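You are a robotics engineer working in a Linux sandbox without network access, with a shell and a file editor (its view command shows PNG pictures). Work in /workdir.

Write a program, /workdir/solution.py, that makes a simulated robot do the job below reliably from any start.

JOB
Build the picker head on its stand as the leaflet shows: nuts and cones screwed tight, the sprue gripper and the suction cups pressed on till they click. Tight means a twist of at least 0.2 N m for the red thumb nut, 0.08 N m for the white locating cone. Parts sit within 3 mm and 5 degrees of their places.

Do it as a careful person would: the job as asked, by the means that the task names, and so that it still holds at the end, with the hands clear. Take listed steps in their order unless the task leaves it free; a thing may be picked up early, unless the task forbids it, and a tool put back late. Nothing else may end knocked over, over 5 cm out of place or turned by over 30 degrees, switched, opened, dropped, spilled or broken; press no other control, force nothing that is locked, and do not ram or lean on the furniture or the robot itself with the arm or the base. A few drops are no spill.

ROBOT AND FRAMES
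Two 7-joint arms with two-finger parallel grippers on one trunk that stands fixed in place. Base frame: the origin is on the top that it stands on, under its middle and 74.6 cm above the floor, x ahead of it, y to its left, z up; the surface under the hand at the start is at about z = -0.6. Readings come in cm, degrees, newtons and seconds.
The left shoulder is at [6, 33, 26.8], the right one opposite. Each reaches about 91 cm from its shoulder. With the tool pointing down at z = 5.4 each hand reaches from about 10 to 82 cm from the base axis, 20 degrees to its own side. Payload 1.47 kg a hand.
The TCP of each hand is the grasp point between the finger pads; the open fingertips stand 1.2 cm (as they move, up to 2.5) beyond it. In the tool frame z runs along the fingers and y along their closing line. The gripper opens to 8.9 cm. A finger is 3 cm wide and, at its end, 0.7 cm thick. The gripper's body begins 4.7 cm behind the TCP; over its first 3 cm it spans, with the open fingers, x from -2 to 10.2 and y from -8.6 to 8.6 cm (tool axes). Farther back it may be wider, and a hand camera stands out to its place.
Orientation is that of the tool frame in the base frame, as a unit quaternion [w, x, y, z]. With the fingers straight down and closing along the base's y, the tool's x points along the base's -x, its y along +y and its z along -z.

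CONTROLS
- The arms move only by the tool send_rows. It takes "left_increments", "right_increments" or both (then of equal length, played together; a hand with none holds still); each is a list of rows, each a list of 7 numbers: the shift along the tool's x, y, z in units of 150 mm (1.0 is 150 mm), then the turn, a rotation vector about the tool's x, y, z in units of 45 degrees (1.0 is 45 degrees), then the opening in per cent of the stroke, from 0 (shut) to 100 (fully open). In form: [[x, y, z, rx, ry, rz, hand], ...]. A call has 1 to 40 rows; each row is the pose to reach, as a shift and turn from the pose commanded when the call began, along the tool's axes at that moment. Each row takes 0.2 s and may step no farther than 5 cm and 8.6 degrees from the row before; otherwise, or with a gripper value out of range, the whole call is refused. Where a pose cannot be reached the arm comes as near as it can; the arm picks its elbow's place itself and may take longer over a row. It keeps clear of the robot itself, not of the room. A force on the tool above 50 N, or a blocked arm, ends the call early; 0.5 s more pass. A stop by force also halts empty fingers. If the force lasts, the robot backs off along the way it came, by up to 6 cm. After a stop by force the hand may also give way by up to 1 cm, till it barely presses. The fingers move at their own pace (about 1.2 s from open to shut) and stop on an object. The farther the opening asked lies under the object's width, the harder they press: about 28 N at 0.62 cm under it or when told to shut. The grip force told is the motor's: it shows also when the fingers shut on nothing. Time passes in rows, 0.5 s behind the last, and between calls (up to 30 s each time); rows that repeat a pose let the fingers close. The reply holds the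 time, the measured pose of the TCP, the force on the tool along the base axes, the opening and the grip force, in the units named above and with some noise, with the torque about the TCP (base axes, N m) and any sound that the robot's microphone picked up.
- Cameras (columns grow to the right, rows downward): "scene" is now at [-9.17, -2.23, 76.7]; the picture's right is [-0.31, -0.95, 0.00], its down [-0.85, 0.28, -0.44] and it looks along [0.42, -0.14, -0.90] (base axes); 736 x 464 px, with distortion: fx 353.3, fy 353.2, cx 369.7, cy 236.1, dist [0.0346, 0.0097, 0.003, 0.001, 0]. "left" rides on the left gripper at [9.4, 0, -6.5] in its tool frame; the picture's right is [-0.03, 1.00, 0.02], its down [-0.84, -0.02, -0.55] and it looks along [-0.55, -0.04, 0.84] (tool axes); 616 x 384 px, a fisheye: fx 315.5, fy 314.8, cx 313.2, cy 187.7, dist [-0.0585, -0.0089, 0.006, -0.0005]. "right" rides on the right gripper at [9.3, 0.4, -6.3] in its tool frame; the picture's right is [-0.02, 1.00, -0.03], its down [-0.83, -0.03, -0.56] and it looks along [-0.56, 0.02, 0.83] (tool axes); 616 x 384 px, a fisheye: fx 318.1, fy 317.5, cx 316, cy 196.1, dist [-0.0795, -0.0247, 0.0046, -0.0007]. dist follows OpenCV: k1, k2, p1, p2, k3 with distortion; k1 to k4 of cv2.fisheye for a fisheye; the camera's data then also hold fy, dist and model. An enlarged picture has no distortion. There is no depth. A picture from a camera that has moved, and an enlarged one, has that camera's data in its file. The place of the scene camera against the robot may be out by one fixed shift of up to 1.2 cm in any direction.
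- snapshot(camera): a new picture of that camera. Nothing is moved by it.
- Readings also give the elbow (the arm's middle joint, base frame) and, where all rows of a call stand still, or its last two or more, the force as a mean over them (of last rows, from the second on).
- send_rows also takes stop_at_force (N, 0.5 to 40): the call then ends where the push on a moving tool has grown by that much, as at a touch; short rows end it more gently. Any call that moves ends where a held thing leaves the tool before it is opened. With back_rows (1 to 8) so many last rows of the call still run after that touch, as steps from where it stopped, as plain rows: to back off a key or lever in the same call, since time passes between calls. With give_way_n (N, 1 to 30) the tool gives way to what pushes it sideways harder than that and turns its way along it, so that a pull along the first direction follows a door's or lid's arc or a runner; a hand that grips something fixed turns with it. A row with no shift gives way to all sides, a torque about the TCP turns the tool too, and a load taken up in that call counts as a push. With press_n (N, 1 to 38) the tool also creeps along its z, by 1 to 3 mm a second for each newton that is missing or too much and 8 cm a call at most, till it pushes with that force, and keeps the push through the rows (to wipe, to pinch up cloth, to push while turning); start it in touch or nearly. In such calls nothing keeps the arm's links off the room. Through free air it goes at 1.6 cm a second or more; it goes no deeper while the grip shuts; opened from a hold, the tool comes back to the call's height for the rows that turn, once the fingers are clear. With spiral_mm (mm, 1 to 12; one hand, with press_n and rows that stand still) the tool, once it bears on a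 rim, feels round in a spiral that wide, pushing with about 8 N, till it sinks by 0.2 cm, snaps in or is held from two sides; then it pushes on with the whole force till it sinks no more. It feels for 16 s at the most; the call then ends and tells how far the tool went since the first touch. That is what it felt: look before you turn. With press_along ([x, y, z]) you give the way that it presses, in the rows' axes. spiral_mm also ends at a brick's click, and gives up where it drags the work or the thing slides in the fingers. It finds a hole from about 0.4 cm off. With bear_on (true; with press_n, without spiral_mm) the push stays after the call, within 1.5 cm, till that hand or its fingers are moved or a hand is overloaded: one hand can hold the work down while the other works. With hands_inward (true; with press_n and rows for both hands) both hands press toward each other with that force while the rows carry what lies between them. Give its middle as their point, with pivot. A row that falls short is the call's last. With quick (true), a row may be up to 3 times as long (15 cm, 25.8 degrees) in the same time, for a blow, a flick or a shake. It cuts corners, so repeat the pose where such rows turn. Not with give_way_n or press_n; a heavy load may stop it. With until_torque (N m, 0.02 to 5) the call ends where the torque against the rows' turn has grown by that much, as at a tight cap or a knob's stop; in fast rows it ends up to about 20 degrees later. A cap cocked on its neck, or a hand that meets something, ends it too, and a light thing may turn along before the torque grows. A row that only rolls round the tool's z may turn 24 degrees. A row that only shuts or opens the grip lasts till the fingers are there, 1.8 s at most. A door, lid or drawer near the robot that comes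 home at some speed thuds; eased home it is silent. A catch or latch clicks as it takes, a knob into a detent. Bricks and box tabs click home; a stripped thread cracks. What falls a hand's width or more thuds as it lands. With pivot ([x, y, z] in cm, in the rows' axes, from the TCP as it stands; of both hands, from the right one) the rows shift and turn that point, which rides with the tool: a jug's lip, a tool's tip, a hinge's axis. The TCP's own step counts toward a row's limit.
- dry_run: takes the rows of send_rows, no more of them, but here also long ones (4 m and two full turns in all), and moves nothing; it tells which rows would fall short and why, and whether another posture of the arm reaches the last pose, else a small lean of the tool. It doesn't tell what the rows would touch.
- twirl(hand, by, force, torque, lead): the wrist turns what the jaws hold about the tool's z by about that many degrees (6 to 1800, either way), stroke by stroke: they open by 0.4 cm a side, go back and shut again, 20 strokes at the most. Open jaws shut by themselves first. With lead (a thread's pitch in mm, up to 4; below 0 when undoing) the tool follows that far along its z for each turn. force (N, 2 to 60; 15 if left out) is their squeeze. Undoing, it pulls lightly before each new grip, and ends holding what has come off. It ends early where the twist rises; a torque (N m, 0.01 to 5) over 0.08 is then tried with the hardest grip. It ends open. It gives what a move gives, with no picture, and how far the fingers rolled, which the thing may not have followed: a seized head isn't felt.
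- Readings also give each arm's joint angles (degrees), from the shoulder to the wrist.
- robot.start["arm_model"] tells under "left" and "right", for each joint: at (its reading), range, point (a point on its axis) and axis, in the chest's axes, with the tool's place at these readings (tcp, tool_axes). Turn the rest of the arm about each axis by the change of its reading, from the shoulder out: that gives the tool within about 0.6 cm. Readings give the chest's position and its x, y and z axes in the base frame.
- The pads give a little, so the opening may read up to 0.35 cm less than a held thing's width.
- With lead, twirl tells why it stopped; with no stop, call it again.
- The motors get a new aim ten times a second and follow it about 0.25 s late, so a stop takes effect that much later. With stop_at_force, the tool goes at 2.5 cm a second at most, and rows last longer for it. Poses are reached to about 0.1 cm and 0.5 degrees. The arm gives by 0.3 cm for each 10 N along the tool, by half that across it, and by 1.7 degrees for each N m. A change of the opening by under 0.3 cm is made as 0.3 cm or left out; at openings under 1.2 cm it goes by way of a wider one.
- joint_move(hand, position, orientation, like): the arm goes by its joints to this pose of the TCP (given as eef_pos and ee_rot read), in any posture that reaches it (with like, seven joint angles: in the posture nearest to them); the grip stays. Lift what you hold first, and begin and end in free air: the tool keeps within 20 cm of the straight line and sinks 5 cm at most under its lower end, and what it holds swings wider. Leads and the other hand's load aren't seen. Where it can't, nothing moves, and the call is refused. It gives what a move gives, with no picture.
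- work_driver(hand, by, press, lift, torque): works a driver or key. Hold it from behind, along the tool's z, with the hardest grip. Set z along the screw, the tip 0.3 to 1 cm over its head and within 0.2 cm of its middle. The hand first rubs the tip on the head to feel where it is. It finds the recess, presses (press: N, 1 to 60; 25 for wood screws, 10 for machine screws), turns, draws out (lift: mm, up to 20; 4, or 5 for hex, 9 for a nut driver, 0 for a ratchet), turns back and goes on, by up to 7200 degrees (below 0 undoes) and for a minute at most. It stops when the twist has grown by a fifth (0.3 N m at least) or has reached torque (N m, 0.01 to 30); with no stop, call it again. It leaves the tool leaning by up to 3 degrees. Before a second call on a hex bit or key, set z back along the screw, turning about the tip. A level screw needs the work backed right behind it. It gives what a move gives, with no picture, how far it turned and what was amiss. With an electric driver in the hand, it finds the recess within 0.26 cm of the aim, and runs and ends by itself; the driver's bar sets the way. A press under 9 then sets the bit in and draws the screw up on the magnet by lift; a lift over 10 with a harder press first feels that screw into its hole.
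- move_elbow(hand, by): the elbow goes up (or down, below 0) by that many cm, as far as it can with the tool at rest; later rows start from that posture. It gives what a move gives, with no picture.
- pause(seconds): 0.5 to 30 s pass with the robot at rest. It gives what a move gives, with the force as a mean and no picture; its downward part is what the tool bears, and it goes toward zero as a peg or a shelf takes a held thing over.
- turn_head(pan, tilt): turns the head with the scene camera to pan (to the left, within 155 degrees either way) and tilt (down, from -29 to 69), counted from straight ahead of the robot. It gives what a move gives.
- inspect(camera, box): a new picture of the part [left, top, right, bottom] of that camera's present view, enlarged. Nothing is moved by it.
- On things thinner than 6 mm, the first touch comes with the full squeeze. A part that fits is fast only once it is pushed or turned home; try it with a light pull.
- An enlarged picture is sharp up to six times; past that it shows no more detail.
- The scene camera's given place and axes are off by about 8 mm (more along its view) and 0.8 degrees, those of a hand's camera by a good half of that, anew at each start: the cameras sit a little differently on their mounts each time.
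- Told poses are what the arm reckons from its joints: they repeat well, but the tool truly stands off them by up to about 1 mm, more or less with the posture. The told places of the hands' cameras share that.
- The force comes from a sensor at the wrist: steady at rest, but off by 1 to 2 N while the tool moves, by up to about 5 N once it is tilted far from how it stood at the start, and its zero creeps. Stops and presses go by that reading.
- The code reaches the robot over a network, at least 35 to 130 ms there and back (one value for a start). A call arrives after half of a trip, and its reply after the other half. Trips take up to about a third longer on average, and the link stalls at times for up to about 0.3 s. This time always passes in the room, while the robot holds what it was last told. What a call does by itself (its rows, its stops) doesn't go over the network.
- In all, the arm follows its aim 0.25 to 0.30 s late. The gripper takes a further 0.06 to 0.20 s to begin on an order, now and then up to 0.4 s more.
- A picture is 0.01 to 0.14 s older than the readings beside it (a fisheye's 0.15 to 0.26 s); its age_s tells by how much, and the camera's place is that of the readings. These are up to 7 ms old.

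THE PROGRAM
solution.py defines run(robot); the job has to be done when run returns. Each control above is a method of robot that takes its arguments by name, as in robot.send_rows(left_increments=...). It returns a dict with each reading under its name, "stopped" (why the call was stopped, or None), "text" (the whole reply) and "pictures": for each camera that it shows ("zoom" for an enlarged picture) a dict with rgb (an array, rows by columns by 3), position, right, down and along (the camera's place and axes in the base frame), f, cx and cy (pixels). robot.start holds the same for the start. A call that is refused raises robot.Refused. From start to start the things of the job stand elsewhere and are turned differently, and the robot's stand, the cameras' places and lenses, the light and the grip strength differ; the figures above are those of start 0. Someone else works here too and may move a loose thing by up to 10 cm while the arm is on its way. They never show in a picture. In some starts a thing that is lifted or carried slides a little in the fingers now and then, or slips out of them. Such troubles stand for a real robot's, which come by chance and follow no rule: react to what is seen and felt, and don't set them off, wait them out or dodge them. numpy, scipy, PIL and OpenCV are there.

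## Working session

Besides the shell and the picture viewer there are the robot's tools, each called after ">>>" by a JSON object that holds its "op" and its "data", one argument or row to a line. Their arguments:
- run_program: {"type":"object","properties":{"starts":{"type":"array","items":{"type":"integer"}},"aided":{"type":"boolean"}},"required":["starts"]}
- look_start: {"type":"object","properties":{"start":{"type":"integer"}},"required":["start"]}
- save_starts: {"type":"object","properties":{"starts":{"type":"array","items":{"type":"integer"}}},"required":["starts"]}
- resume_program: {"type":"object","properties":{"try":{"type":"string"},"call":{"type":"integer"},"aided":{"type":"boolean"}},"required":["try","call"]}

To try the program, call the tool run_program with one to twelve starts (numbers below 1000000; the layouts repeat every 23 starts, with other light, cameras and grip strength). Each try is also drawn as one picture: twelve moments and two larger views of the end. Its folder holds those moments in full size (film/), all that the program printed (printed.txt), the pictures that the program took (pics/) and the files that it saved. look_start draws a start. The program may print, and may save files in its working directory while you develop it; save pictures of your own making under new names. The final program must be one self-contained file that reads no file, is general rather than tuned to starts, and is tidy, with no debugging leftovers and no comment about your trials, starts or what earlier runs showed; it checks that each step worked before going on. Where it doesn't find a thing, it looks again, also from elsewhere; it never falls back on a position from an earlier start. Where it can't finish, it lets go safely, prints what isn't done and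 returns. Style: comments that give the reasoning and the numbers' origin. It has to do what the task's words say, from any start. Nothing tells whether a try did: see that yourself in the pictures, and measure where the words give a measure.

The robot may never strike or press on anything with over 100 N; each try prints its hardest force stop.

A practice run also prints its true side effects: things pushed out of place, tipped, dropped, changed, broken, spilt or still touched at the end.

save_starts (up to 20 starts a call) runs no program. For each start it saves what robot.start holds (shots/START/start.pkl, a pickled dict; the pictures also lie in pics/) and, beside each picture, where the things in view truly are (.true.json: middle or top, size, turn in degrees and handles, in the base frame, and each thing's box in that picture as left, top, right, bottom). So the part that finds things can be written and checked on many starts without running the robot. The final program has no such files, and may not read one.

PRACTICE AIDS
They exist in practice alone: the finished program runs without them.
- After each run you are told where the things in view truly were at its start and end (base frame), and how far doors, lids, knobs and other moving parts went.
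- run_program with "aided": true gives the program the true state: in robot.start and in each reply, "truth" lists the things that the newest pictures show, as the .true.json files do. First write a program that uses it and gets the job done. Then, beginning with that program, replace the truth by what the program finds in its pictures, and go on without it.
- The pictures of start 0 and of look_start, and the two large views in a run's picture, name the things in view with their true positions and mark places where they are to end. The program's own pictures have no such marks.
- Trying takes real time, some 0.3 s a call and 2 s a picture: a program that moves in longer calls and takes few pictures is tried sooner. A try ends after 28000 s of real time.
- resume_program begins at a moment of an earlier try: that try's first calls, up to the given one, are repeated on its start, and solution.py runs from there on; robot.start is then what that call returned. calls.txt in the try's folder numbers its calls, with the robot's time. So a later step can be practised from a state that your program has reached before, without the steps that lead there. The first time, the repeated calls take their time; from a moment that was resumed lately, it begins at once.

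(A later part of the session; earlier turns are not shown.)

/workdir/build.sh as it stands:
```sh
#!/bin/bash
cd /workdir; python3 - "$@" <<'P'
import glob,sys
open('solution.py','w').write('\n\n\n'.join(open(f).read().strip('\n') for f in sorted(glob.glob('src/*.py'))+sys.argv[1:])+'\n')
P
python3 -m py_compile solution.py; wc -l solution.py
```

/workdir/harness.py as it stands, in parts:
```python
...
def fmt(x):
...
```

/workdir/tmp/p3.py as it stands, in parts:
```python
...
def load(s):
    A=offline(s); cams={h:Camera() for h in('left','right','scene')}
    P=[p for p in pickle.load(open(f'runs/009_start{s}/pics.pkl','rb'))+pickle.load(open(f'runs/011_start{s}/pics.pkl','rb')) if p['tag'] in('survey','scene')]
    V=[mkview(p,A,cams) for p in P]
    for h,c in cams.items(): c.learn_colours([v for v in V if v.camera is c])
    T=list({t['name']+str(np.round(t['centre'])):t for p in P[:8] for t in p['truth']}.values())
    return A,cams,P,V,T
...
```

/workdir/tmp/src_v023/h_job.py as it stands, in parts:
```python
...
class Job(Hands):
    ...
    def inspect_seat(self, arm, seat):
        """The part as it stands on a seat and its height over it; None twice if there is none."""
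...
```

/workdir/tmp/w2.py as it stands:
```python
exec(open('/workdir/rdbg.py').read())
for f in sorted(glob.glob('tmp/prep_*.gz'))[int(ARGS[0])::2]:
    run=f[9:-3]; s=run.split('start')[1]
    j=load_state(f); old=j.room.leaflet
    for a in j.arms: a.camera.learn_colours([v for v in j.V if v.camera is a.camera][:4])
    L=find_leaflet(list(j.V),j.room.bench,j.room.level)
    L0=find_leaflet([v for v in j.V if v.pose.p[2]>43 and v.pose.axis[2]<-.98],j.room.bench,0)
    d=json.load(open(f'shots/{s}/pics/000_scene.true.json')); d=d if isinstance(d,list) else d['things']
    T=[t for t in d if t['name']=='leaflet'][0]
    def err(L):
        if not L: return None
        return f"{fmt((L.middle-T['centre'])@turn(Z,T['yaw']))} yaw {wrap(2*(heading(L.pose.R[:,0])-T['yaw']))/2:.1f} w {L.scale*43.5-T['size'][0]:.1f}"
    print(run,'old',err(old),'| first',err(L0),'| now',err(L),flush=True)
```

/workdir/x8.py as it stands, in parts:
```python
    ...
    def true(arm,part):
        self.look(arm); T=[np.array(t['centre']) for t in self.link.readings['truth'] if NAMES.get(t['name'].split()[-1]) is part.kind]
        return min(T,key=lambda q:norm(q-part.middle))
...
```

```bash
cd /workdir && python3 - <<'E'
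s=open('tmp/w2.py').read()
s=s.replace("""d=json.load(open(f'shots/{s}/pics/000_scene.true.json')); d=d if isinstance(d,list) else d['things']""","""d=[json.load(open(g)) for g in glob.glob(f'shots/{s}/pics/*.true.json')]; d=[t for x in d for t in (x if isinstance(x,list) else x['things'])]
    if not [t for t in d if t['name']=='leaflet']: print(run,'no truth',fmt(L0),fmt(L)); continue""")
open('tmp/w2.py','w').write(s)
E
(timeout 550 python3 tmp/w2.py 0 > tmp/w2a.txt 2>&1 & timeout 550 python3 tmp/w2.py 1 > tmp/w2b.txt 2>&1; wait; cat tmp/w2a.txt tmp/w2b.txt | sed 's/old.*| first/first/')
```

```text
017_start0 first [-0.06 1.28 0.96] yaw 5.9 w 0.9 | now [-1.10 0.52 0.81] yaw 0.0 w 2.5
017_start3 no truth body@[59.13 -24.02 -0.00]y87.7k0.920 body@[59.36 -23.07 -0.86]y87.6k0.920
017_start6 first [-0.41 -0.59 -0.17] yaw -0.1 w -1.9 | now [0.03 -0.05 -0.12] yaw -0.2 w -0.3
017_start8 first [-0.43 -0.06 0.44] yaw 0.5 w 0.5 | now [0.03 -0.15 -0.10] yaw 0.4 w -0.3
019_start10 no truth body@[53.83 -2.44 -0.00]y93.1k0.920 body@[53.92 -2.74 -0.29]y93.0k0.920
019_start2 first [0.62 -0.60 0.28] yaw -0.1 w -1.2 | now [0.35 -0.11 -0.12] yaw -0.2 w -0.4
019_start30 no truth body@[58.53 -24.23 -0.00]y92.8k0.991 body@[58.90 -24.10 -0.60]y92.4k1.009
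019_start48 first [0.15 -0.37 0.53] yaw -0.1 w -0.4 | now [0.22 -0.10 -0.05] yaw -0.2 w -0.4
021_start23 first [-0.19 -0.39 0.47] yaw 0.2 w -0.6 | now [-0.26 0.30 0.34] yaw -0.0 w 0.9
021_start27 first [0.23 -0.26 -0.47] yaw 0.3 w -1.5 | now [0.05 -0.09 -0.23] yaw 0.2 w -0.7
021_start29 first [-0.62 -0.61 -0.17] yaw -0.1 w -1.9 | now [0.03 -0.23 -0.39] yaw -0.1 w -1.1
021_start32 first [-0.67 -0.17 0.52] yaw 0.3 w -0.1 | now [0.07 0.03 -0.06] yaw 0.1 w -0.1
022_start23 first [-0.17 -0.41 0.47] yaw 0.2 w -0.6 | now [0.12 0.12 0.09] yaw -0.1 w 0.2
022_start25 first [0.33 -0.48 0.53] yaw -0.2 w -0.4 | now [0.31 -0.21 -0.12] yaw -0.2 w -0.4
022_start3 no truth body@[59.11 -24.03 0.00]y87.9k0.920 body@[59.47 -23.11 -0.81]y87.7k0.938
022_start34 no truth body@[59.10 -28.84 -0.00]y99.1k0.920 body@[59.28 -28.69 -0.83]y99.1k0.920
017_start1 first [0.37 -0.23 0.52] yaw -0.2 w -0.4 | now [0.41 -0.06 -0.12] yaw -0.6 w -0.4
017_start5 first [-0.38 -0.50 0.09] yaw -0.4 w -1.4 | now [0.08 -0.09 -0.22] yaw -0.1 w -0.6
017_start7 first [0.21 0.03 0.47] yaw 4.0 w -0.6 | now [0.43 -0.27 -0.46] yaw -0.4 w -1.4
017_start9 first [0.19 0.14 1.01] yaw 0.2 w 1.4 | now [0.32 -0.24 -0.31] yaw 0.2 w -0.9
019_start11 no truth body@[58.91 -29.04 -0.00]y98.8k0.920 body@[59.18 -28.82 -0.72]y99.0k0.920
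019_start26 first [0.50 -0.57 0.69] yaw -0.1 w -0.5 | now [-0.02 -0.15 -0.20] yaw 0.1 w -0.5
019_start4 first [0.46 -0.38 -0.47] yaw 0.4 w -1.5 | now [-0.09 -0.33 -0.50] yaw 0.2 w -1.5
019_start52 first [-0.29 -0.52 -0.17] yaw -0.1 w -1.9 | now [-0.15 -0.19 -0.41] yaw -0.3 w -1.1
021_start25 first [0.38 -0.65 0.28] yaw -0.3 w -1.2 | now [0.22 -0.20 -0.11] yaw -0.2 w -0.4
021_start28 first [0.39 -0.64 -0.15] yaw -0.3 w -2.2 | now [-0.16 -0.01 -0.22] yaw -0.3 w -0.6
021_start31 first [-0.48 -0.13 -0.05] yaw 0.7 w -1.1 | now [0.07 -0.11 -0.30] yaw 0.7 w -1.1
021_start33 no truth body@[53.62 -2.34 -0.00]y93.8k0.920 body@[53.82 -2.48 -0.32]y93.1k0.920
022_start24 first [0.24 -0.19 0.52] yaw 0.1 w -0.4 | now [0.05 -0.01 -0.15] yaw -0.8 w -0.4
022_start29 first [-0.53 -0.59 -0.17] yaw -0.1 w -1.9 | now [-0.02 -0.23 -0.38] yaw -0.0 w -1.1
022_start31 first [-0.43 -0.10 -0.05] yaw 0.6 w -1.1 | now [0.05 -0.12 -0.28] yaw 0.7 w -1.1
022_start7 first [0.25 0.09 0.47] yaw 4.0 w -0.6 | now [0.41 -0.23 -0.47] yaw -0.4 w -1.4
```

```bash
cd /workdir && python3 lg.py 023_start27 392 412 all | cut -c1-230; echo ......; python3 lg.py 023_start27 520 560 all | cut -c1-230
```

```text
  . 392 1035.0 joint_move L [17.41 5.87 11.58] F [0.8 -0.8 0.0] w 3.19 0.0 [64 -25 4 161 2 44 95]
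  . 393 1037.2 joint_move L [30.93 2.56 12.87] F [0.6 -0.8 0.0] w 3.19 0.0 [45 -1 0 134 14 55 69]
  . 394 1038.6 joint_move L [47.42 6.55 10.13] F [0.9 -0.7 0.0] w 3.19 0.2 [23 24 0 108 25 66 44]
  . 395 dry_run L 3
 > locate L cone@[47.62 6.67 0.91]/90
  . 397 inspect L {box: [231 0 430 199]}
  ~ fit_resting cone@[47.61 6.67 0.91]/90 moved [0.05 0.04 -0.00] [0.00 -0.00 -0.06] share 0.88
  ~ fit_resting cone@[46.91 6.27 0.91]/90 moved [0.04 0.03 -0.00] [0.00 -0.00 0.58] share 0.25
  ~ fit_resting cone@[47.63 6.80 3.03]/0 moved [0.07 -0.06 -0.00] [0.00 0.00 0.00] share 0.05
  ~ fit_resting cone@[47.61 6.67 0.91]/90 moved [-0.01 0.01 -0.00] [0.00 -0.00 -0.54] share 0.88
  ~ fit_resting cone@[46.93 6.28 0.91]/90 moved [0.01 0.02 -0.00] [0.00 -0.00 0.69] share 0.30
  ~ fit_resting cone@[47.61 6.67 0.91]/90 moved [-0.00 -0.00 -0.00] [0.00 -0.00 -0.00] share 0.88
  ~ fit_resting cone@[46.95 6.30 0.91]/90 moved [0.04 0.02 -0.00] [-0.00 0.00 0.88] share 0.30
 < locate  = cone@[47.61 6.67 0.91]/90
 . 398 1042.3 rows L 1 [47.52 6.56 10.06] F [0.7 -0.8 0.1] w 3.19 0.1
 . 399 1045.9 rows L 14 {s4} [47.50 6.52 3.22] F [0.5 -1.4 0.1] w 3.19 0.1
 . 400 1047.1 rows L 1 [47.49 6.54 3.19] F [0.7 -0.8 -0.1] w 0.81 0.0
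 . 401 1048.2 rows L 2 [47.49 6.54 3.19] F [0.9 -0.9 0.1] w 0.81 0.1
 . 402 1049.2 rows L 2 [47.49 6.54 3.19] F [0.8 -0.8 0.2] w 0.81 0.1
 . 403 1050.3 rows L 2 [47.49 6.54 3.19] F [0.7 -0.9 -0.1] w 0.81 0.0
 . 404 1051.3 rows L 2 [47.49 6.54 3.19] F [0.9 -0.8 0.1] w 0.81 0.0
 . 405 1052.8 rows L 1 [47.49 6.54 3.18] F [1.0 -0.9 -0.2] w 3.19 0.0
 . 406 1054.2 rows L 4 [47.57 6.52 5.33] F [0.7 -1.0 0.0] w 3.25 0.0
 . 407 1055.5 rows L 3 [47.49 6.66 10.19] F [0.5 -1.0 0.0] w 3.19 0.0
 ! pick TROUBLE the fingers did not get the locating cone
> recover the fingers did not get the locating cone
> update_map 
> survey 
 > go_to_any L
 < route L = ([32 -20 0 105 0 95 -90] [54 -30 0 124 25 102 -121])
 . 408 1059.5 joint_move L [36.37 13.74 42.01] F [0.7 -0.8 -0.2] w 3.19 0.1 [31 -20 1 105 0 95 -90]
 . 409 1061.7 joint_move L [11.95 5.85 36.69] F [1.0 -0.8 -0.3] w 3.25 0.2 [54 -29 0 124 25 102 -121]
 . 410 1064.1 rows L 1 [11.96 5.85 36.73] F [0.9 -0.8 -0.2] w 8.87 0.0
 < go_to_any  = True
 . 412 snapshot L
 > go_to_any L
 < route L = ([22 -13 0 110 27 95 -115])
......
. 520 1246.4 rows L 1 [20.27 -12.11 16.90] F [0.7 -1.0 -0.8] w 2.81 0.1
. 521 1250.2 rows L 16 {s5} [20.36 -12.23 9.17] F [0.9 -0.9 -0.7] w 2.81 0.0
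. 522 1251.1 rows L 1 {s5} [20.28 -12.22 9.21] F [0.9 -1.2 -0.7] w 2.81 0.1
. 523 1313.5 twirl L {by: 1800 force: 15 torque: 0.14 lead: 1.0} [20.35 -12.20 8.89] F [0.6 -1.1 -0.5] w 2.81 0.2 [22 20 51 126 -22 44 -143] [fingers rolled: 1040.0 strokes: 7]
. 524 1325.7 twirl L {by: 1800 force: 15 torque: 0.14 lead: 1.0} [20.34 -12.20 8.87] F [0.9 -1.1 -0.5] w 2.81 0.1 [21 20 53 126 -23 44 -150] STOP: the twist at the wrist rose to the torque asked for [fingers rolled: 1.0 strokes: 2
. 525 1326.5 rows L 1 [20.34 -12.20 8.87] F [0.9 -1.2 -0.6] w 2.81 0.0
. 526 1328.0 rows L 4 [20.29 -12.12 11.28] F [0.9 -1.2 -1.0] w 2.81 0.0
. 527 1329.3 rows L 3 [20.27 -12.20 16.91] F [1.0 -1.0 -0.4] w 2.81 0.1
< screw_tight  = True
> approach L[20.33 -12.18 8.70]y90p0o2.8c0.7
< route L = ([72 5 0 122 0 54 -18])
. 528 1331.8 joint_move L [20.24 -11.85 15.69] F [0.9 -1.0 -0.9] w 2.81 0.0 [37 7 36 122 -6 54 -88] UNLIKE [43 7 31 122 -5 54 -88]
. 529 1334.0 joint_move L [20.36 -12.23 16.87] F [0.9 -1.0 -0.8] w 2.81 0.1 [67 5 5 122 -0 54 -17] UNLIKE [72 5 0 122 0 54 -18]
. 530 dry_run L 3
> inspect_seat L cone@[20.33 -12.18 7.09]/0
. 531 1335.7 rows L 1 [20.35 -12.23 16.85] F [1.0 -1.2 -0.9] w 6.0 0.0
. 533 inspect L {box: [183 0 470 287]}
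~ seat_as_seen body@[19.97 -16.21 4.06]y85.0k0.921 moved [-0.00 0.00 0.01] [-0.01 -0.00 0.06] share 0.92
. 534 inspect L {box: [243 78 398 233]}
~ inspect_seat cone@[20.32 -12.20 7.20]/0 moved [-0.01 0.02 0.01] [0.20 -0.03 0.00] share 0.88
< inspect_seat  = (cone@[20.32 -12.20 7.20]/0 0.10)
=== FILL 6 gripper@[19.97 -16.22 6.44]/0 call 534
< direct gripper@[19.97 -16.22 6.44]/0 (gripper@[10.77 -42.23 0.92]/90) = None
> make_ready (gripper@[10.77 -42.23 0.92]/90)
> move_aside gripper@[10.77 -42.23 0.92]/90
 < moving gripper@[10.77 -42.23 0.92]/90 = (R[10.97 -43.18 2.73]y102p-35o7.0c8.4 G(-258,-35,-0.84))
 > pick gripper@[10.77 -42.23 0.92]/90 R[10.97 -43.18 2.73]y102p-35o7.0c8.4 G(-258,-35,-0.84)
 > approach R[10.97 -43.18 2.73]y102p-35o7.0c8.4
  . 535 1342.5 cpu4 rows R 1 [-22.24 -61.31 40.03] F [-0.5 0.4 -0.4] w 7.05 0.1
  < route R = ([-72 -28 -0 167 4 76 4])
  < route L = ([67 -7 5 122 -0 54 -17] [-75 -14 -0 103 0 91 0])
  . 536 1344.3 joint_move L [20.83 -13.20 26.93] F [0.8 -1.2 -0.7] w 6.0 0.0 [66 -7 6 122 -0 54 -17]
  . 537 1346.8 joint_move L [44.28 5.60 30.10] F [0.8 -1.2 -0.8] w 6.0 0.0 [31 -9 5 117 -1 63 -12]
  . 538 1348.3 joint_move L [51.05 34.19 33.47] F [0.8 -1.1 -0.8] w 6.0 0.0 [-4 -10 3 112 0 72 -9]
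  . 539 1350.0 joint_move L [39.53 59.40 36.69] F [0.7 -1.5 -1.0] w 6.0 0.1 [-40 -12 2 108 0 81 -5]
  . 540 1352.3 joint_move L [16.47 71.61 39.99] F [0.7 -1.4 -0.9] w 6.0 0.0 [-77 -13 2 103 0 91 -0]
  . 541 1353.8 joint_move R [0.46 -61.13 23.25] F [-0.5 0.1 -0.2] w 7.05 0.0 [-101 -21 -1 135 2 84 3]
  . 542 1355.5 joint_move R [11.06 -43.21 9.67] F [-0.8 0.2 -0.1] w 7.05 0.1 [-72 -28 0 167 4 76 4]
  . 543 dry_run R 3
 > locate R gripper@[10.77 -42.23 0.92]/90
  . 545 inspect R {box: [191 47 412 268]}
  ~ fit_resting gripper@[10.93 -42.85 0.91]/90 moved [0.04 0.02 -0.00] [-0.00 -0.00 0.17] share 0.27
  ~ fit_resting gripper@[13.14 -42.92 0.91]/90 moved [0.05 -0.01 -0.00] [0.00 0.00 0.12] share 0.31
  ~ fit_resting gripper@[12.58 -45.93 3.22]/0 moved [-0.03 0.06 0.00] [0.00 -0.00 0.27] share 0.20
  ~ fit_resting gripper@[10.86 -42.66 1.19]/90 moved [-0.03 0.05 -0.00] [-0.00 0.00 -0.84] share 0.23
  ~ fit_resting gripper@[13.15 -42.81 1.19]/90 moved [-0.05 0.01 -0.00] [0.00 0.00 0.15] share 0.26
  ~ fit_resting gripper@[10.80 -42.37 0.91]/90 moved [0.03 -0.04 -0.00] [0.00 0.00 -0.68] share 0.64
  ~ fit_resting gripper@[12.95 -41.94 0.91]/90 moved [0.01 -0.06 -0.01] [0.00 0.00 0.50] share 0.45
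  ~ fit_resting gripper@[12.95 -41.97 0.91]/90 moved [0.02 0.03 -0.00] [0.00 -0.00 2.41] share 0.42
  ~ fit_resting gripper@[10.81 -42.38 0.91]/90 moved [-0.04 0.02 -0.00] [0.00 0.00 3.27] share 0.63
 < locate  = gripper@[10.80 -42.37 0.91]/90
 . 546 1358.9 rows R 1 [11.01 -43.40 9.74] F [-0.9 0.1 -0.3] w 7.05 0.1
 . 547 1362.7 rows R 15 {s4} [10.99 -43.24 2.74] F [-0.8 0.1 -0.1] w 7.05 0.1
 . 548 1363.9 rows R 1 [10.98 -43.25 2.76] F [-1.4 0.0 0.6] w 6.47 25.6
 . 549 1365.0 rows R 2 [10.98 -43.25 2.76] F [-1.1 0.0 0.7] w 6.47 26.1
 . 550 1366.2 rows R 3 [10.97 -43.25 4.83] F [-0.8 0.1 -1.0] w 6.47 25.9
 . 551 1367.5 rows R 3 [10.90 -43.26 9.70] F [-0.9 0.1 -1.0] w 6.47 26.0
 > put_down R
 > approach R[22.17 5.02 2.76]y150p-35o7.8c0.0
  < route R = ([51 0 0 134 41 59 55] [52 7 0 136 45 53 49])
  . 552 1371.3 joint_move R [26.26 -38.44 11.21] F [-1.0 0.1 -0.6] w 6.47 25.9 [-30 -18 -2 156 16 70 22]
  . 553 1373.1 joint_move R [33.71 -18.76 13.00] F [-1.0 0.1 -0.8] w 6.47 26.1 [9 -9 1 145 29 65 38]
  . 554 1375.5 joint_move R [22.22 4.98 14.75] F [-1.0 0.3 -1.1] w 6.47 25.9 [38 0 12 134 41 59 55] UNLIKE [51 0 0 134 41 59 55]
  . 555 1377.5 joint_move R [22.13 4.94 9.75] F [-0.9 0.1 -0.8] w 6.47 25.2 [52 7 0 136 46 53 48]
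  . 556 dry_run R 3
 > measure_load R
  . 558 inspect R {box: [184 146 421 384]}
  ~ fit_held gripper@[21.32 5.52 7.97]/90 moved [-0.02 0.03 0.02] [-0.23 -0.03 0.06] share 0.64
  ~ fit_held gripper@[21.12 5.64 7.83]/90 moved [0.02 -0.01 0.02] [-0.68 -1.14 -0.00] share 0.77
  ~ fit_held gripper@[21.12 5.64 7.71]/90 moved [0.01 -0.00 0.01] [1.36 1.75 0.05] share 0.94
 ! put_down TROUBLE the sprue gripper has swung in the fingers
> recover the sprue gripper has swung in the fingers
> put_down R
> approach R[27.30 2.46 2.78]y-180p44o7.8c0.7
 < route R = ([75 2 0 146 -71 45 133])
 . 559 1388.5 cpu8 joint_move R [22.36 -1.80 6.60] F [-1.1 0.5 -0.9] w 6.47 25.6 [58 5 1 139 7 51 77]
 . 560 1390.2 joint_move R [26.19 -2.77 7.06] F [-0.6 0.4 -1.0] w 6.47 25.7 [64 3 3 142 -32 48 105]
```

```bash
cd /workdir && python3 lg.py 023_start31 976 996 all | cut -c1-250; echo ......; python3 lg.py 023_start31 784 792 all | cut -c1-250; echo .....;  python3 lg.py 023_start31 811 817 all | cut -c1-250; echo ....; python3 lg.py 023_start28 920 927 all | cut -c1-250
```

```text
. 976 2086.4 rows R 2 [22.63 -49.28 5.04] F [0.3 -0.5 -0.3] w 1.77 26.6
. 977 2087.9 rows R 4 [22.68 -49.24 7.07] F [0.2 -0.7 -0.4] w 1.77 26.9
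. 978 2089.0 rows R 3 [22.64 -49.22 12.04] F [0.4 -0.3 -0.2] w 1.77 26.5
> insert R stem@[19.33 -12.89 6.37]/0
> approach R[19.33 -12.87 9.21]y120p0o2.8c5.0
 < route R = ([57 -47 0 162 -0 65 117])
 . 979 2091.1 joint_move R [29.26 -37.30 14.19] F [0.2 -0.3 -0.3] w 1.77 26.6 [-13 -45 2 168 2 56 118]
 . 980 2092.6 joint_move R [28.08 -23.61 16.36] F [0.1 -0.4 -0.3] w 1.77 26.7 [23 -46 0 165 0 60 118]
 . 981 2093.9 joint_move R [19.31 -12.81 18.59] F [0.2 -0.5 -0.4] w 1.77 26.5 [54 -46 3 162 2 65 115]
 . 982 dry_run R 4
. 983 2095.2 rows R 3 [19.35 -12.92 14.21] F [0.2 -0.7 -0.4] w 1.77 26.4
> measure_load R
 . 985 inspect R {box: [220 185 418 384]}
 ~ fit_held stem@[19.27 -12.88 11.35]/1 moved [-0.01 -0.01 -0.00] [0.26 -0.24 -0.00] share 0.72
 ~ fit_held stem@[19.28 -12.87 11.35]/1 moved [0.10 -0.14 0.19] [1.60 0.25 0.01] share 0.86
. 986 inspect R {box: [125 0 502 376]}
~ seat_as_seen body@[23.79 -20.97 4.35]y85.9k1.045 moved [0.01 -0.01 0.02] [0.01 -0.00 0.08] share 0.95
. 987 2098.2 rows R 5 {s4} [19.44 -12.89 12.12] F [0.5 -0.2 -0.6] w 1.77 26.5
. 988 2099.0 rows R 1 {s4} [19.46 -12.89 12.11] F [0.5 -0.3 -0.4] w 1.77 25.8
. 989 2100.6 rows R 15 {s4} [19.47 -12.90 11.70] F [-0.1 -0.5 0.4] w 1.77 26.7 STOP: touch
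. 990 2108.1 rows R 2 {press_n: 6 spiral_mm: 2} [19.53 -13.09 10.77] F [0.7 0.5 0.8] w 1.77 26.9 STOP: it sank and bears again or is held from two sides [the right tool went since the first touch: [0.01 -0.22 -0.92]]
. 991 2114.7 rows R 2 {press_n: 6 spiral_mm: 4} [19.39 -12.91 10.17] F [0.7 0.4 0.8] w 1.77 26.2 STOP: it sank and bears again or is held from two sides [the right tool went since the first touch: [-0.13 0.16 -0.62]]
. 992 2116.0 rows R 4 [19.35 -12.92 12.70] F [0.7 -0.4 -0.5] w 1.77 26.5
. 993 2117.2 rows R 3 [19.37 -12.96 18.62] F [0.5 -0.2 -0.4] w 1.77 26.5
! insert TROUBLE the cup stem does not go onto its seat
> recover the cup stem does not go onto its seat
> put_down R
< direct stem@[19.33 -12.89 6.37]/0 (stem@[27.85 -0.43 2.19]/0) False = (stem@[27.85 -0.43 2.19]/0 L[27.85 -0.43 5.03]y0p0o3.2c2.0 G(0,0,0.0))
< direct stem@[19.33 -12.89 6.37]/0 (stem@[33.77 -0.77 2.19]/0) False = (stem@[33.77 -0.77 2.19]/0 L[33.77 -0.77 5.03]y0p0o3.2c0.1 G(0,0,0.0))
> approach R[33.71 -0.81 5.05]y0p0o3.2c0.2
 < route R = ([49 1 0 136 -0 44 -131])
 . 994 2126.2 cpu6 joint_move R [26.10 -6.43 17.51] F [0.7 -0.9 -0.1] w 1.77 26.6 [49 -23 3 148 2 55 -10]
 . 995 2129.3 joint_move R [33.81 -0.80 12.08] F [0.2 -0.5 -0.4] w 1.77 26.5 [54 1 -5 135 0 44 -131]
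 . 996 dry_run R 3
> measure_load R
......
 . 784 1772.8 joint_move L [37.30 46.08 36.76] F [0.0 0.5 -0.3] w 1.77 25.8 [-6 -20 2 116 -26 97 116]
 . 785 1774.1 joint_move L [37.97 25.62 24.69] F [0.3 0.9 -0.5] w 1.77 25.9 [19 -24 3 137 -13 74 103]
 . 786 1775.4 joint_move L [26.48 11.06 15.05] F [0.2 0.7 -0.6] w 1.77 26.3 [45 -28 2 157 2 51 89]
 . 787 1776.7 joint_move L [11.80 3.57 14.92] F [0.1 0.7 -0.6] w 1.77 25.4 [76 -28 3 157 2 51 89]
 . 788 1778.3 joint_move L [15.05 -13.75 20.63] F [0.4 0.9 -0.1] w 1.77 25.9 [71 2 8 118 1 60 106] UNLIKE [77 2 1 118 1 60 106]
 . REFUSED joint_move left [18.205554798911912 -28.327617401025176 18.6104249435366] the robot refused: it found no way there; nothing moved
 . 789 1780.2 rows L 6 [17.80 -26.94 19.07] F [0.0 0.9 -1.1] w 1.77 25.6 [left hand out of reach approached as far as the arm can: row 6 (row 6: the arm would meet the other arm; short by 1.5 cm and 2.0 degrees)]
! approach TROUBLE the left arm was held up
> recover the left arm was held up
> put_down L
< direct stem@[18.21 -28.31 6.37]/0 (stem@[29.82 -0.54 2.19]/0) False = (stem@[29.82 -0.54 2.19]/0 L[30.66 -0.54 5.03]y0p0o3.2c1.3 G(0,0,0.84))
< direct stem@[18.21 -28.31 6.37]/0 (stem@[24.12 3.75 2.19]/0) False = (stem@[24.12 3.75 2.19]/0 L[24.12 3.75 5.03]y0p0o3.2c0.1 G(0,0,0.0))
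> approach L[24.14 3.75 5.04]y0p0o3.2c0.2
 < route L = None
 < route L = ([58 -14 0 151 0 43 -122])
 < route R = None
 < route L = ([79 28 0 76 -0 76 122] [37 -2 9 139 1 43 -134] [58 -14 0 151 0 43 -122])
 < route R = None
 < route L = ([79 -28 0 157 -0 51 -90] [58 -14 0 151 0 43 -122])
 < route R = None
 < route L = ([76 -28 3 157 2 51 89] [45 -28 2 157 2 51 89] [-75 -14 -0 103 -0 91 0])
 . 790 1790.2 cpu8 joint_move L [14.78 -12.83 20.55] F [0.3 0.5 -0.7] w 1.77 25.5 [74 1 5 120 0 60 106]
 . 791 1791.7 joint_move L [11.85 3.51 15.01] F [0.4 0.6 -0.6] w 1.77 25.8 [74 -28 5 156 3 51 88]
 . 792 1793.0 joint_move L [26.61 11.01 15.07] F [-0.1 0.9 -0.7] w 1.77 25.8 [43 -28 4 157 3 51 88]
.....
. 811 1828.1 joint_move L [34.98 19.57 22.02] F [-0.1 0.8 -0.1] w 0.85 0.1 [24 -29 1 146 0 64 -92]
. 812 1829.6 joint_move L [25.71 7.82 22.02] F [0.1 0.6 -0.3] w 0.85 0.0 [51 -29 1 146 0 64 -91]
. 813 1831.0 joint_move L [12.23 1.57 21.98] F [0.1 0.7 -0.2] w 0.85 0.0 [78 -29 1 145 0 64 -90]
. 814 1833.6 joint_move L [15.35 -14.24 24.39] F [0.1 0.9 -0.1] w 0.85 0.0 [75 2 4 112 0 66 2]
. REFUSED joint_move left [18.215870937598766 -28.31763977277363 18.61042486248244] the robot refused: it found no way there; nothing moved
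. 815 1837.6 rows L 18 [17.96 -27.30 19.30] F [0.1 0.6 -0.1] w 0.85 0.0 [left hand out of reach approached as far as the arm can: row 17 (row 17: the arm would meet the other arm; short by 0.4 cm and 3.0 degrees)]
! approach TROUBLE the left arm was held up
> recover the left arm was held up
> approach L[18.21 -28.31 9.21]y165p0o2.8c7.4
< route L = ([79 33 0 79 0 68 64])
< route R = ()
. 816 1839.6 joint_move L [18.17 -28.39 18.61] F [0.0 0.5 -0.1] w 0.85 0.0 [78 33 1 79 -0 69 64]
. 817 1841.0 rows L 1 [18.17 -28.38 18.58] F [-0.2 0.5 0.1] w 2.75 0.1
....
 . 920 1846.2 rows L 1 [32.10 -26.25 18.77] F [-0.5 -0.7 -0.4] w 4.22 0.0
 < route L = ([76 54 0 58 0 68 31])
 < route R = ([30 -14 0 103 0 91 -0])
 . 921 1849.3 joint_move R [11.11 -72.60 39.94] F [-0.4 0.7 -0.6] w 6.0 0.0 [-80 -14 -2 103 -1 91 0]
 . 922 1851.0 joint_move R [34.21 -61.27 40.01] F [-0.5 0.4 -0.8] w 6.0 0.1 [-43 -14 -2 103 -0 90 0]
 . 923 1853.2 joint_move R [45.57 -38.32 39.98] F [-0.1 0.3 -0.7] w 6.0 0.2 [-6 -14 -1 103 -0 91 0]
 . REFUSED joint_move right [40.640410206261606 -12.988949229257372 39.99999979522244] the robot refused: it found no way there; nothing moved
 . 924 1856.2 rows R 12 [41.20 -14.06 39.96] F [-0.1 0.5 -0.4] w 6.0 0.0 [right hand out of reach approached as far as the arm can: row 12 (row 12: the arm would meet the other arm; short by 1.2 cm and 2.0 degrees)]
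! approach TROUBLE the right arm was held up
> recover the right arm was held up
< direct cup@[21.71 -26.23 9.12]/0 (cup@[28.53 -6.83 0.75]/0 cup@[28.96 -39.46 0.75]/0 cup@[22.62 -33.95 0.75]/0) = (cup@[22.62 -33.95 0.75]/0 L[22.62 -33.95 2.49]y60p0o4.2c2.8 G(60,0,0.0))
> pick cup@[22.62 -33.95 0.75]/0 L[22.62 -33.95 2.49]y60p0o4.2c2.8 G(60,0,0.0)
> approach L[22.62 -33.95 2.49]y60p0o4.2c2.8
 < route L = ([76 54 0 58 -0 68 -44])
 < route R = ([28 -11 0 92 -0 99 0] [30 -14 0 103 0 91 -0])
 . 925 1861.5 cpu3 joint_move R [41.18 -14.08 44.94] F [-0.3 0.4 -0.6] w 6.0 0.0 [27 -11 1 92 0 99 -0]
 . REFUSED joint_move right [40.640410206261606 -12.988949229257372 39.99999979522244] the robot refused: it found no way there; nothing moved
 . 926 1863.3 rows R 6 [40.69 -13.01 40.31] F [0.0 0.5 -0.7] w 6.0 0.0 [right hand out of reach approached as far as the arm can: row 6 (row 6: the arm would meet the other arm; short by 0.3 cm and 0.0 degrees)]
 . 927 1866.0 joint_move L [22.49 -33.97 9.40] F [-0.2 -0.6 -0.4] w 4.22 0.0 [78 54 -2 58 2 68 -45]
```

```bash
cd /workdir && ./build.sh && awk 'length>100 {print FILENAME":"FNR": "length}' src/*.py | tr '\n' ' '; python3 - <<'E'
import ast,re,collections
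src=open('solution.py').read(); t=ast.parse(src)
names=collections.Counter(re.findall(r'[A-Za-z_]\w*',re.sub(r'#.*','',re.sub(r'""".*?"""','',src,flags=re.S))))
for n in ast.walk(t):
    if isinstance(n,(ast.FunctionDef,ast.ClassDef)) and names[n.name]<3 and not n.name.startswith('__'):
        if names[n.name]<2: print('unused',n.name)
    if isinstance(n,ast.Name) and isinstance(n.ctx,ast.Store) and names[n.id]<2: print('unused var',n.id,n.lineno)
    if isinstance(n,ast.Attribute) and isinstance(n.ctx,ast.Store) and names[n.attr]<2: print('unused attr',n.attr,n.lineno)
    if isinstance(n,ast.FunctionDef):
        used={x.id for x in ast.walk(n) if isinstance(x,ast.Name) and isinstance(x.ctx,ast.Load)}
        for a in n.args.args:
            if a.arg not in used and a.arg not in('self','eye'): print('unused arg',n.name,a.arg)
        for x in ast.walk(n):
            if isinstance(x,ast.Name) and isinstance(x.ctx,ast.Store) and x.id not in used and x.id!='_': print('unused local',n.name,x.id)
E
python3 -m pyflakes solution.py 2>&1 | head; python3 -m pycodestyle --version; grep -n -i -E "start|trial|run[s ]|tried|earlier" solution.py | grep -E '#|"""' 
```

```text
2540 solution.py
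src/b_shapes.py:34: 104 src/b_shapes.py:41: 102 src/d_arm.py:96: 102 src/d_arm.py:118: 102 src/d_arm.py:132: 104 src/e_finding.py:8: 104 src/e_finding.py:113: 105 src/e_finding.py:165: 101 src/e_finding.py:268: 104 src/f_room.py:63: 101 src/g_planner.py:85: 105 src/g_planner.py:165: 102 src/g_planner.py:223: 101 src/g_planner.py:230: 108 src/g_planner.py:235: 101 src/g_planner.py:244: 101 src/g_planner.py:252: 103 src/g_planner.py:270: 103 src/g_planner.py:286: 101 src/g_planner.py:293: 103 src/g_planner.py:311: 101 src/g_planner.py:352: 104 src/g_planner.py:393: 102 src/g_planner.py:395: 103 src/g_planner.py:430: 102 src/h_job.py:101: 105 src/h_job.py:208: 108 src/h_job.py:209: 108 src/h_job.py:277: 104 src/h_job.py:397: 101 src/h_job.py:409: 107 src/h_job.py:412: 106 src/h_job.py:452: 101 unused arg any_grip grip
unused on_level
unused arg price grip
python3.13: No module named pyflakes
183:            # A cone's outline runs where the line of sight grazes it.
282:    """A shape at a place, in this start's size."""
1893:                return False     # the robot's own guard has twice stopped a start in that direction
python3.13: No module named pycodestyle
```

```bash
cd /workdir && cat ed.py && cat mock.py | head -150
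```

```text
def sub(f,a,b):
    f=f if '/' in f or f.endswith('.py') else __import__('glob').glob(f'/workdir/src/{f}_*.py')[0]
    s=open(f).read(); assert s.count(a)==1,(f,s.count(a),a); open(f,'w').write(s.replace(a,b))
"""mock.py SEED...  kinematic mock of the whole job (seeds <100: known layouts). Logs in tmp/mock/SEED/."""
import os,sys,glob,copy
os.environ['OMP_NUM_THREADS']=os.environ['OPENBLAS_NUM_THREADS']='1'
exec(open('/workdir/dev.py').read())
NAMES={'rail':RAIL,'nut':NUT,'cone':CONE,'gripper':SPRUE,'stem':STEM,'cup':CUP}
LAY=pickle.load(open('/workdir/tmp/layouts.pkl','rb'))
def place(kind,k,level,xy,yaw,rest=0):
    p=list(resting_parts(kind,k,level))[rest].spun(yaw); return p.shifted([xy[0]-p.middle[0],xy[1]-p.middle[1],0])
def sep(a,b): return b.distance(a.skin(.4),3).min()
def layout(seed):
    rng=np.random.default_rng(seed); s=seed if seed<100 else list(LAY)[seed%8]; l=LAY[s]; b=l['bench']; lv=l['level']; k=l['stand'][2]
    M=Pose() if seed<100 else Pose().turned(turn(Z,rng.uniform(-5,5)),l['stand'][0]).shifted([rng.uniform(-1,2),rng.uniform(-2,2),0])
    if seed>=100: k=rng.uniform(.92,1.07)
    room=Room(fixed(Box(2*b[2][0],2*b[2][1],-1,0),pose=M@Pose(turn(Z,b[1]),b[0]))); room.level=lv
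    room.stand=Body(STAND,M@Pose(turn(Z,b[1]+90),[*l['stand'][0][:2],lv+4.4*k]),k)
    for t in l['T']:
        P=M@Pose(turn(Z,t['yaw']),[*t['centre'][:2],lv])
        if t['name']=='leaflet': room.leaflet=Body(LEAFLET_SHAPE,P,t['size'][0]/43.5)
        if t['name']=='stem rack': room.rack=Body(RACK_SHAPE,P,k)
        if seed<100 and (kind:=NAMES.get(t['name'].split()[-1])): room.loose.append(place(kind,k,lv,t['centre'],t['yaw']))
    if seed>=100:
        rel={kind:[] for kind in KINDS}
        for m in LAY.values():
            for t in m['T']:
                if (kind:=NAMES.get(t['name'].split()[-1])): rel[kind].append(Pose(turn(Z,m['bench'][1]),m['stand'][0]).local(np.array(t['centre'])))
        F=Pose(room.bench.pose.R,room.stand.pose.p)
        for kind in KINDS:
            pool=rel[kind] if kind is RAIL else rel[kind]*3+sum((rel[q] for q in KINDS[1:]),[])
            while room.lacking(kind):
                p=place(kind,k,lv,F(pool[rng.integers(len(pool))]+rng.normal(0,3.5,3)),rng.uniform(0,360))
                if fits_in(room,p): room.loose.append(p)
    return room
def fits_in(room,p):
    return inset(room.bench,p.skin(1)).min()>4 and all(sep(p,o)>(.2 if o.shape in(STAND,STAND_FOOT) and p.spins_freely else .9) for o in room.bodies()) and min(level_distance(p.middle,f.pose.p) for f in ARM_FEET+[MAST[0]])>10 and norm(p.middle)<75
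class Robot:
    class Refused(Exception): pass
    def __init__(s): s.start=pickle.load(open('/workdir/shots/0/start.pkl','rb')); s.worst=[]
    def out(s,arm=None,q=None,T=None,stopped=None,text=''):
        r=dict(stopped=stopped,text=text,pictures={})
        if arm:
            x,y,z,w=Rotation.from_matrix(T.R).as_quat(); n=arm.name
            r.update({n+'_eef_pos':T.p,n+'_ee_rot':[w,x,y,z],n+'_joint angles':q,n+'_gripper_width':arm.opening,n+'_grasp_force':20,n+'_contact_force':[0,0,0]})
        return r
    def arm(s,n): return JOB.arms[n.startswith('right')]
    def pause(s,**k): return s.out()
    def dry_run(s,**k): return s.out()
    def joint_move(s,hand,like,**k): a=s.arm(hand); q=np.array(like); return s.out(a,q,a.forward(q)[0])
    def twirl(s,hand,**k):
        a=s.arm(hand); q=a.joints; q[6]=RNG.uniform(-170,170); return s.out(a,q,Pose(a.forward(q)[0].R,a.pose.p),'rose to the torque') if min(JOB.planner.gaps(a,a.forward(q)[0],q,a.opening,[(m,.5) for m in MAST]))>-.5 else s.out(stopped='rose to the torque')
    def send_rows(s,**k):
        key=[n for n in k if n.endswith('_increments')][0]; a=s.arm(key); r=np.array(k[key][-1]); T=a.pose@Pose(turn(r[3:6],45),r[:3]*15); q=a.posture(T)
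        if q is None or abs(q-a.joints).max()>200:
            q=a.joints
            for _ in range(20):
                F,P,A=a.forward(q); J=np.vstack([np.cross(A,F.p-P).T*np.pi/180,A.T/5]); q=np.clip(q+J.T@np.linalg.solve(J@J.T+1e-4*np.eye(6),np.r_[T.p-F.p,turn_vector(T.R@F.R.T)/5]),*(a.limits+[-3,3]).T)
            T=a.forward(q)[0]
        return s.out(a,q,T,text='heard: snap' if a.opening==0 else '')
def prepare(self):
    self.room=ROOM; self.planner=Planner(self.room,self.arms)
    for arm in self.arms:
        P=next(P for P in(arm.perch(b*arm.inward,r,40,90) for b,r in((-10,25),(20,36),(30,36),(-40,30))) if min(self.planner.gaps(arm,P,arm.posture(P),8.9,ROOM.obstacles()))>1)
        self.link('joint_move',hand=arm.name,like=arm.posture(P).tolist())
def update_map(self,views=()): self.map_is_stale=False; STAT['maps']+=1
def locate(self,arm,part):
    if getattr(part,'seen',0): return part
    seen=part.spun(0 if part.spins_freely else RNG.normal(0,1.)).shifted([*RNG.normal(0,.07,2),0]); seen.seen=1; self.room.loose[self.room.loose.index(part)]=seen; return seen
_insert=Job.insert
def insert(self,arm,seat): _insert(self,arm,seat); seat.there=1
def inspect_seat(self,arm,seat): arm.set_opening(6); return (seat,0.) if getattr(seat,'there',0) else (None,None)
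_put=Job.put_down
def put_down(self,arm): STAT['puts']+=1; return _put(self,arm)
for f in(prepare,update_map,locate,insert,inspect_seat,put_down): setattr(Job,f.__name__,f)
Hands.look_along_bench=lambda s:ROOM.bench; Job.measure_load=lambda s,a:None; Job.seat_as_seen=lambda s,v,seat,o=():seat; Hands.view=lambda *a:None; Arm.picture=lambda *a:None
def setup(seed):
    global RNG,ROOM,STAT
    d=f'/workdir/tmp/mock/{seed}'; os.makedirs(d,exist_ok=True); os.chdir(d); RNG=np.random.default_rng(seed); STAT=dict(maps=0,puts=0)
    exec(compile(open('/workdir/harness.py').read(),'/workdir/harness.py','exec'),globals()); globals()['record']=lambda *a:None
def one(seed):
    global ROOM,MAXT
    os.system(f'rm -rf /workdir/tmp/mock/{seed}'); setup(seed); ROOM=layout(seed); exec(open('/workdir/main.py').read(),globals()); MAXT=8
    import io,contextlib,collections
    t=time.process_time(); buf=io.StringIO(); say('MAP',fmt(ROOM.loose),'stand',fmt(ROOM.stand))
    with contextlib.redirect_stdout(buf): run(Robot())
    C=collections.Counter(l.replace('Trying again: ','') for l in buf.getvalue().splitlines() if 'is built' not in l)
    print(seed,'built',len(ROOM.built),f'{time.process_time()-t:.0f}s',NCALL[0],STAT['puts'],STAT['maps'],dict(C) or '',flush=True)
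if __name__=='__main__':
    for seed in map(int,sys.argv[1:]):
        if len(sys.argv)==2: one(seed)
        elif not os.fork(): one(seed); os._exit(0)
        else: os.wait()
```

```bash
cd /workdir && (python3 mock.py 0 > tmp/m0.txt 2>&1 & python3 mock.py 4 > tmp/m4.txt 2>&1; wait; cat tmp/m0.txt tmp/m4.txt; cp tmp/mock/0/log.txt tmp/base0.log; cp tmp/mock/4/log.txt tmp/base4.log); grep -c . tmp/base0.log; grep -n "on_level\|\.rays" *.py tmp/*.py | grep -v "^solution" | cut -c1-60 | head
```

```text
0 built 15 141s 686 8 0 
4 built 15 140s 683 7 0 
1137
dev.py:23:        d=v.rays(np.array(u,float));M=np.eye(3)-np
meas2.py:19:V,H=vs([21,22,23]); a=heading(V[0].on_level(np.a
meas2.py:22:V,H=vs([7,8,9]); a=heading(V[0].on_level(np.arra
```

```bash
cd /workdir && python3 - <<'E'
# distribution of the shares of accepted fits, to word the comments truthfully
import re,glob,collections,numpy as np
S=collections.defaultdict(list)
for f in glob.glob('runs/0[12][7-9]_*/log.txt')+glob.glob('runs/023_*/log.txt'):
    if '018_' in f: continue
    best=0
    for l in open(f):
        m=re.search(r'~ (\w+) (\w+)@.*share ([\d.]+)',l)
        if m:
            if m[1]=='fit_resting': best=max(best,float(m[3]))
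            else: S[m[1]].append(float(m[3]))
        if '< locate' in l: S['locate'].append(best); best=0
        if '! locate' in l: S['locate fail'].append(best); best=0
        if '> locate' in l: best=0
        m=re.search(r'< inspect_seat.*\((\w+)@.* ([-\d.]+)\)',l)
        if m: S['h '+m[1]].append(float(m[2]))
for k,v in S.items(): print(k,len(v),np.percentile(v,[0,1,5,25,50,75,95,100]).round(2))
E
```

```text
sight_stand 272 [0.18 0.18 0.24 0.77 0.81 0.85 0.89 0.92]
locate 622 [0.45 0.49 0.59 0.74 0.82 0.88 1.   1.  ]
measure_load 722 [0.34 0.44 0.57 0.73 0.82 0.91 0.98 1.  ]
seat_as_seen 974 [0.28 0.76 0.82 0.88 0.91 0.94 0.96 1.  ]
inspect_seat 655 [0.02 0.11 0.16 0.7  0.84 0.88 0.94 0.98]
h rail 48 [-0.03 -0.03 -0.02 -0.01  0.01  0.03  0.04  0.06]
h nut 97 [0.   0.01 0.05 0.1  0.23 0.84 0.94 1.01]
h cone 96 [0.04 0.04 0.07 0.1  0.25 0.42 0.5  0.53]
h gripper 48 [-0.11 -0.1  -0.09 -0.05 -0.01  0.03  0.11  0.13]
h stem 96 [-0.12 -0.11 -0.1  -0.05 -0.02  0.01  0.09  0.28]
h cup 192 [-0.04  0.01  0.04  0.07  0.11  0.19  0.23  0.56]
fit_held 451 [0.   0.34 0.47 0.67 0.76 0.83 0.94 1.  ]
locate fail 2 [0.36 0.36 0.36 0.37 0.38 0.4  0.41 0.41]
```

```bash
cd /workdir && grep -H -E "< inspect_seat.*stem@.* 0\.(1[0-9]|2[0-9])\)" runs/0{17,19,23}_*/log.txt; for r in 017 019 023; do for d in runs/${r}_*; do echo -n "$(basename $d): $(grep -c -i -E 'heard.*(snap|click)' $d/log.txt)  "; done; echo; done; grep -h -o -i -E "heard[^]]*" runs/0{17,19,23}_*/log.txt | sed 's/[0-9.]\+/N/g' | cut -c1-70| sort | uniq -c | sort -rn | head
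```

```text
runs/019_start2/log.txt:< inspect_seat  = (stem@[24.13 5.31 6.21]/0 0.10)
runs/019_start26/log.txt:< inspect_seat  = (stem@[30.73 -26.11 5.36]/0 0.13)
runs/019_start30/log.txt:< inspect_seat  = (stem@[33.51 -32.61 5.93]/0 0.11)
runs/023_start23/log.txt:< inspect_seat  = (stem@[22.69 -26.12 5.88]/0 0.15)
runs/023_start34/log.txt:< inspect_seat  = (stem@[23.10 -25.43 5.65]/0 0.28)
017_start0: 5  017_start1: 5  017_start3: 5  017_start5: 5  017_start6: 5  017_start7: 5  017_start8: 5  017_start9: 5  
019_start10: 5  019_start11: 5  019_start2: 5  019_start26: 5  019_start30: 5  019_start4: 5  019_start48: 5  019_start52: 5  
023_start23: 5  023_start25: 5  023_start27: 5  023_start28: 5  023_start31: 5  023_start32: 5  023_start34: 5  023_start7: 5  
    120 heard: snap'
     15 heard: thud'
      1 heard: thud, thud'
```

```bash
cd /workdir && grep -B32 -A6 -E "< inspect_seat.*stem@.* 0\.28\)" runs/023_start34/log.txt | cut -c1-220; grep -E "< inspect_seat.*cup@\[23" runs/023_start34/log.txt
```

```text
 . 823 1856.3 rows L 3 [26.73 -7.77 11.41] F [-1.1, 0.7, 0.2] w 1.63 24.3
> insert L stem@[23.21 -25.41 5.37]/0
 > approach L[22.98 -25.82 8.19]y-120p0o2.7c4.0
  < route L = ([63 2 0 125 0 53 3] [74 30 0 84 -0 65 134])
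  < route R = ([30 -14 0 103 -0 91 -0])
  . 824 1859.7 joint_move R [40.69 -13.08 39.97] F [1.7, 0.5, -0.3] w 3.97 0.1 [28 -14 2 103 0 90 -0]
  . 825 1860.7 joint_move L [26.71 -7.78 16.42] F [-1.3, 0.7, 0.8] w 1.63 24.4 [62 2 1 126 0 52 3]
  . 826 1864.2 joint_move L [22.99 -25.85 17.60] F [-1.2, 1.0, 0.6] w 1.63 24.3 [74 30 -0 84 0 66 134]
  . 827 dry_run L 4
 . 828 1865.7 rows L 4 [22.97 -25.77 12.94] F [-0.9, 0.7, 0.3] w 1.63 23.9
 > measure_load L
  . 830 inspect L {'box': [213, 133, 395, 315]}
  ~ fit_held stem@[23.09 -25.51 10.11]/0 moved [0.02 0.01 0.01] [0.13 -0.17 0.00] share 0.95
 . 831 inspect L {'box': [106, 0, 469, 362]}
 ~ seat_as_seen body@[27.46 -17.97 3.50]y93.5k0.976 moved [0.01 -0.05 0.03] [-0.00 -0.00 0.02] share 0.34
 . 832 1869.1 rows L 5 {'stop_at_force': 4} [23.12 -25.70 10.97] F [-1.2, 0.7, 0.4] w 1.63 24.1
 . 833 1870.0 rows L 1 {'stop_at_force': 4} [23.13 -25.73 10.99] F [-1.2, 0.8, 0.3] w 1.63 24.7
 . 834 1871.7 rows L 15 {'stop_at_force': 4} [23.15 -25.77 10.53] F [-1.2, 0.8, 1.3] w 1.63 24.4 STOP: stopped in row 6 (left hand): the force on the tool changed by as much as was asked
 . 835 1879.2 rows L 2 {'press_n': 6, 'spiral_mm': 2} [22.81 -25.98 8.17] F [-1.4, 1.1, 1.7] w 1.63 24.5 STOP: stopped in row 2 (left hand): it sank and bears again, or is held from two sides ['the left tool went since t
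 . 836 1880.2 rows L 1 [22.81 -25.98 8.15] F [-1.2, 0.8, 0.5] w 2.64 0.0
 . 837 1881.8 rows L 5 [22.79 -26.01 10.98] F [-1.0, 0.6, 0.6] w 2.64 0.1
 . 838 1883.3 rows L 4 [22.79 -25.96 17.54] F [-1.2, 0.6, 0.2] w 2.64 0.1
> approach L[23.21 -25.41 8.19]y-120p0o2.7c1.9
 < route L = ([74 29 0 86 -0 65 134])
 . 839 1884.6 joint_move L [23.23 -25.37 17.62] F [-0.9, 0.7, 0.8] w 2.64 0.2 [74 29 -0 86 0 64 134]
 . 840 dry_run L 4
> inspect_seat L stem@[23.21 -25.41 5.37]/0
 . 841 1886.2 rows L 1 [23.22 -25.40 17.64] F [-1.0, 0.4, 0.6] w 6.05 0.2
 . 843 inspect L {'box': [149, 0, 435, 286]}
 ~ seat_as_seen body@[27.44 -17.98 3.47]y93.5k0.976 moved [-0.01 -0.05 0.00] [-0.00 0.00 -0.01] share 0.28
 . 844 inspect L {'box': [235, 82, 358, 205]}
 ~ inspect_seat stem@[23.10 -25.43 5.65]/0 moved [-0.07 -0.05 -0.11] [-0.14 0.04 -0.00] share 0.91
< inspect_seat  = (stem@[23.10 -25.43 5.65]/0 0.28)
=== FILL 9 stem@[31.68 -10.43 5.37]/0 call 844
< direct stem@[31.68 -10.43 5.37]/0 (stem@[40.98 -6.19 -0.00]/86 stem@[40.72 12.63 0.00]/86) = None
> make_ready (stem@[40.98 -6.19 -0.00]/86 stem@[40.72 12.63 0.00]/86)
 > move_aside stem@[40.98 -6.19 -0.00]/86
   < direct stem@[31.68 -10.43 5.37]/0 (stem@[33.48 2.20 1.47]/0) False = (stem@[33.48 2.20 1.47]/0 R[32.75 1.78 4.29]y-150p0o3.1c1.3 G(210,0,0.84))
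   < direct stem@[31.68 -10.43 5.37]/0 (stem@[23.60 3.61 1.47]/0) False = (stem@[23.60 3.61 1.47]/0 R[23.60 3.61 4.29]y0p0o3.1c0.0 G(0,0,0.0))
< inspect_seat  = (cup@[23.16 -25.35 8.52]/0 0.56)
< inspect_seat  = (cup@[23.01 -25.43 8.07]/0 0.06)
```

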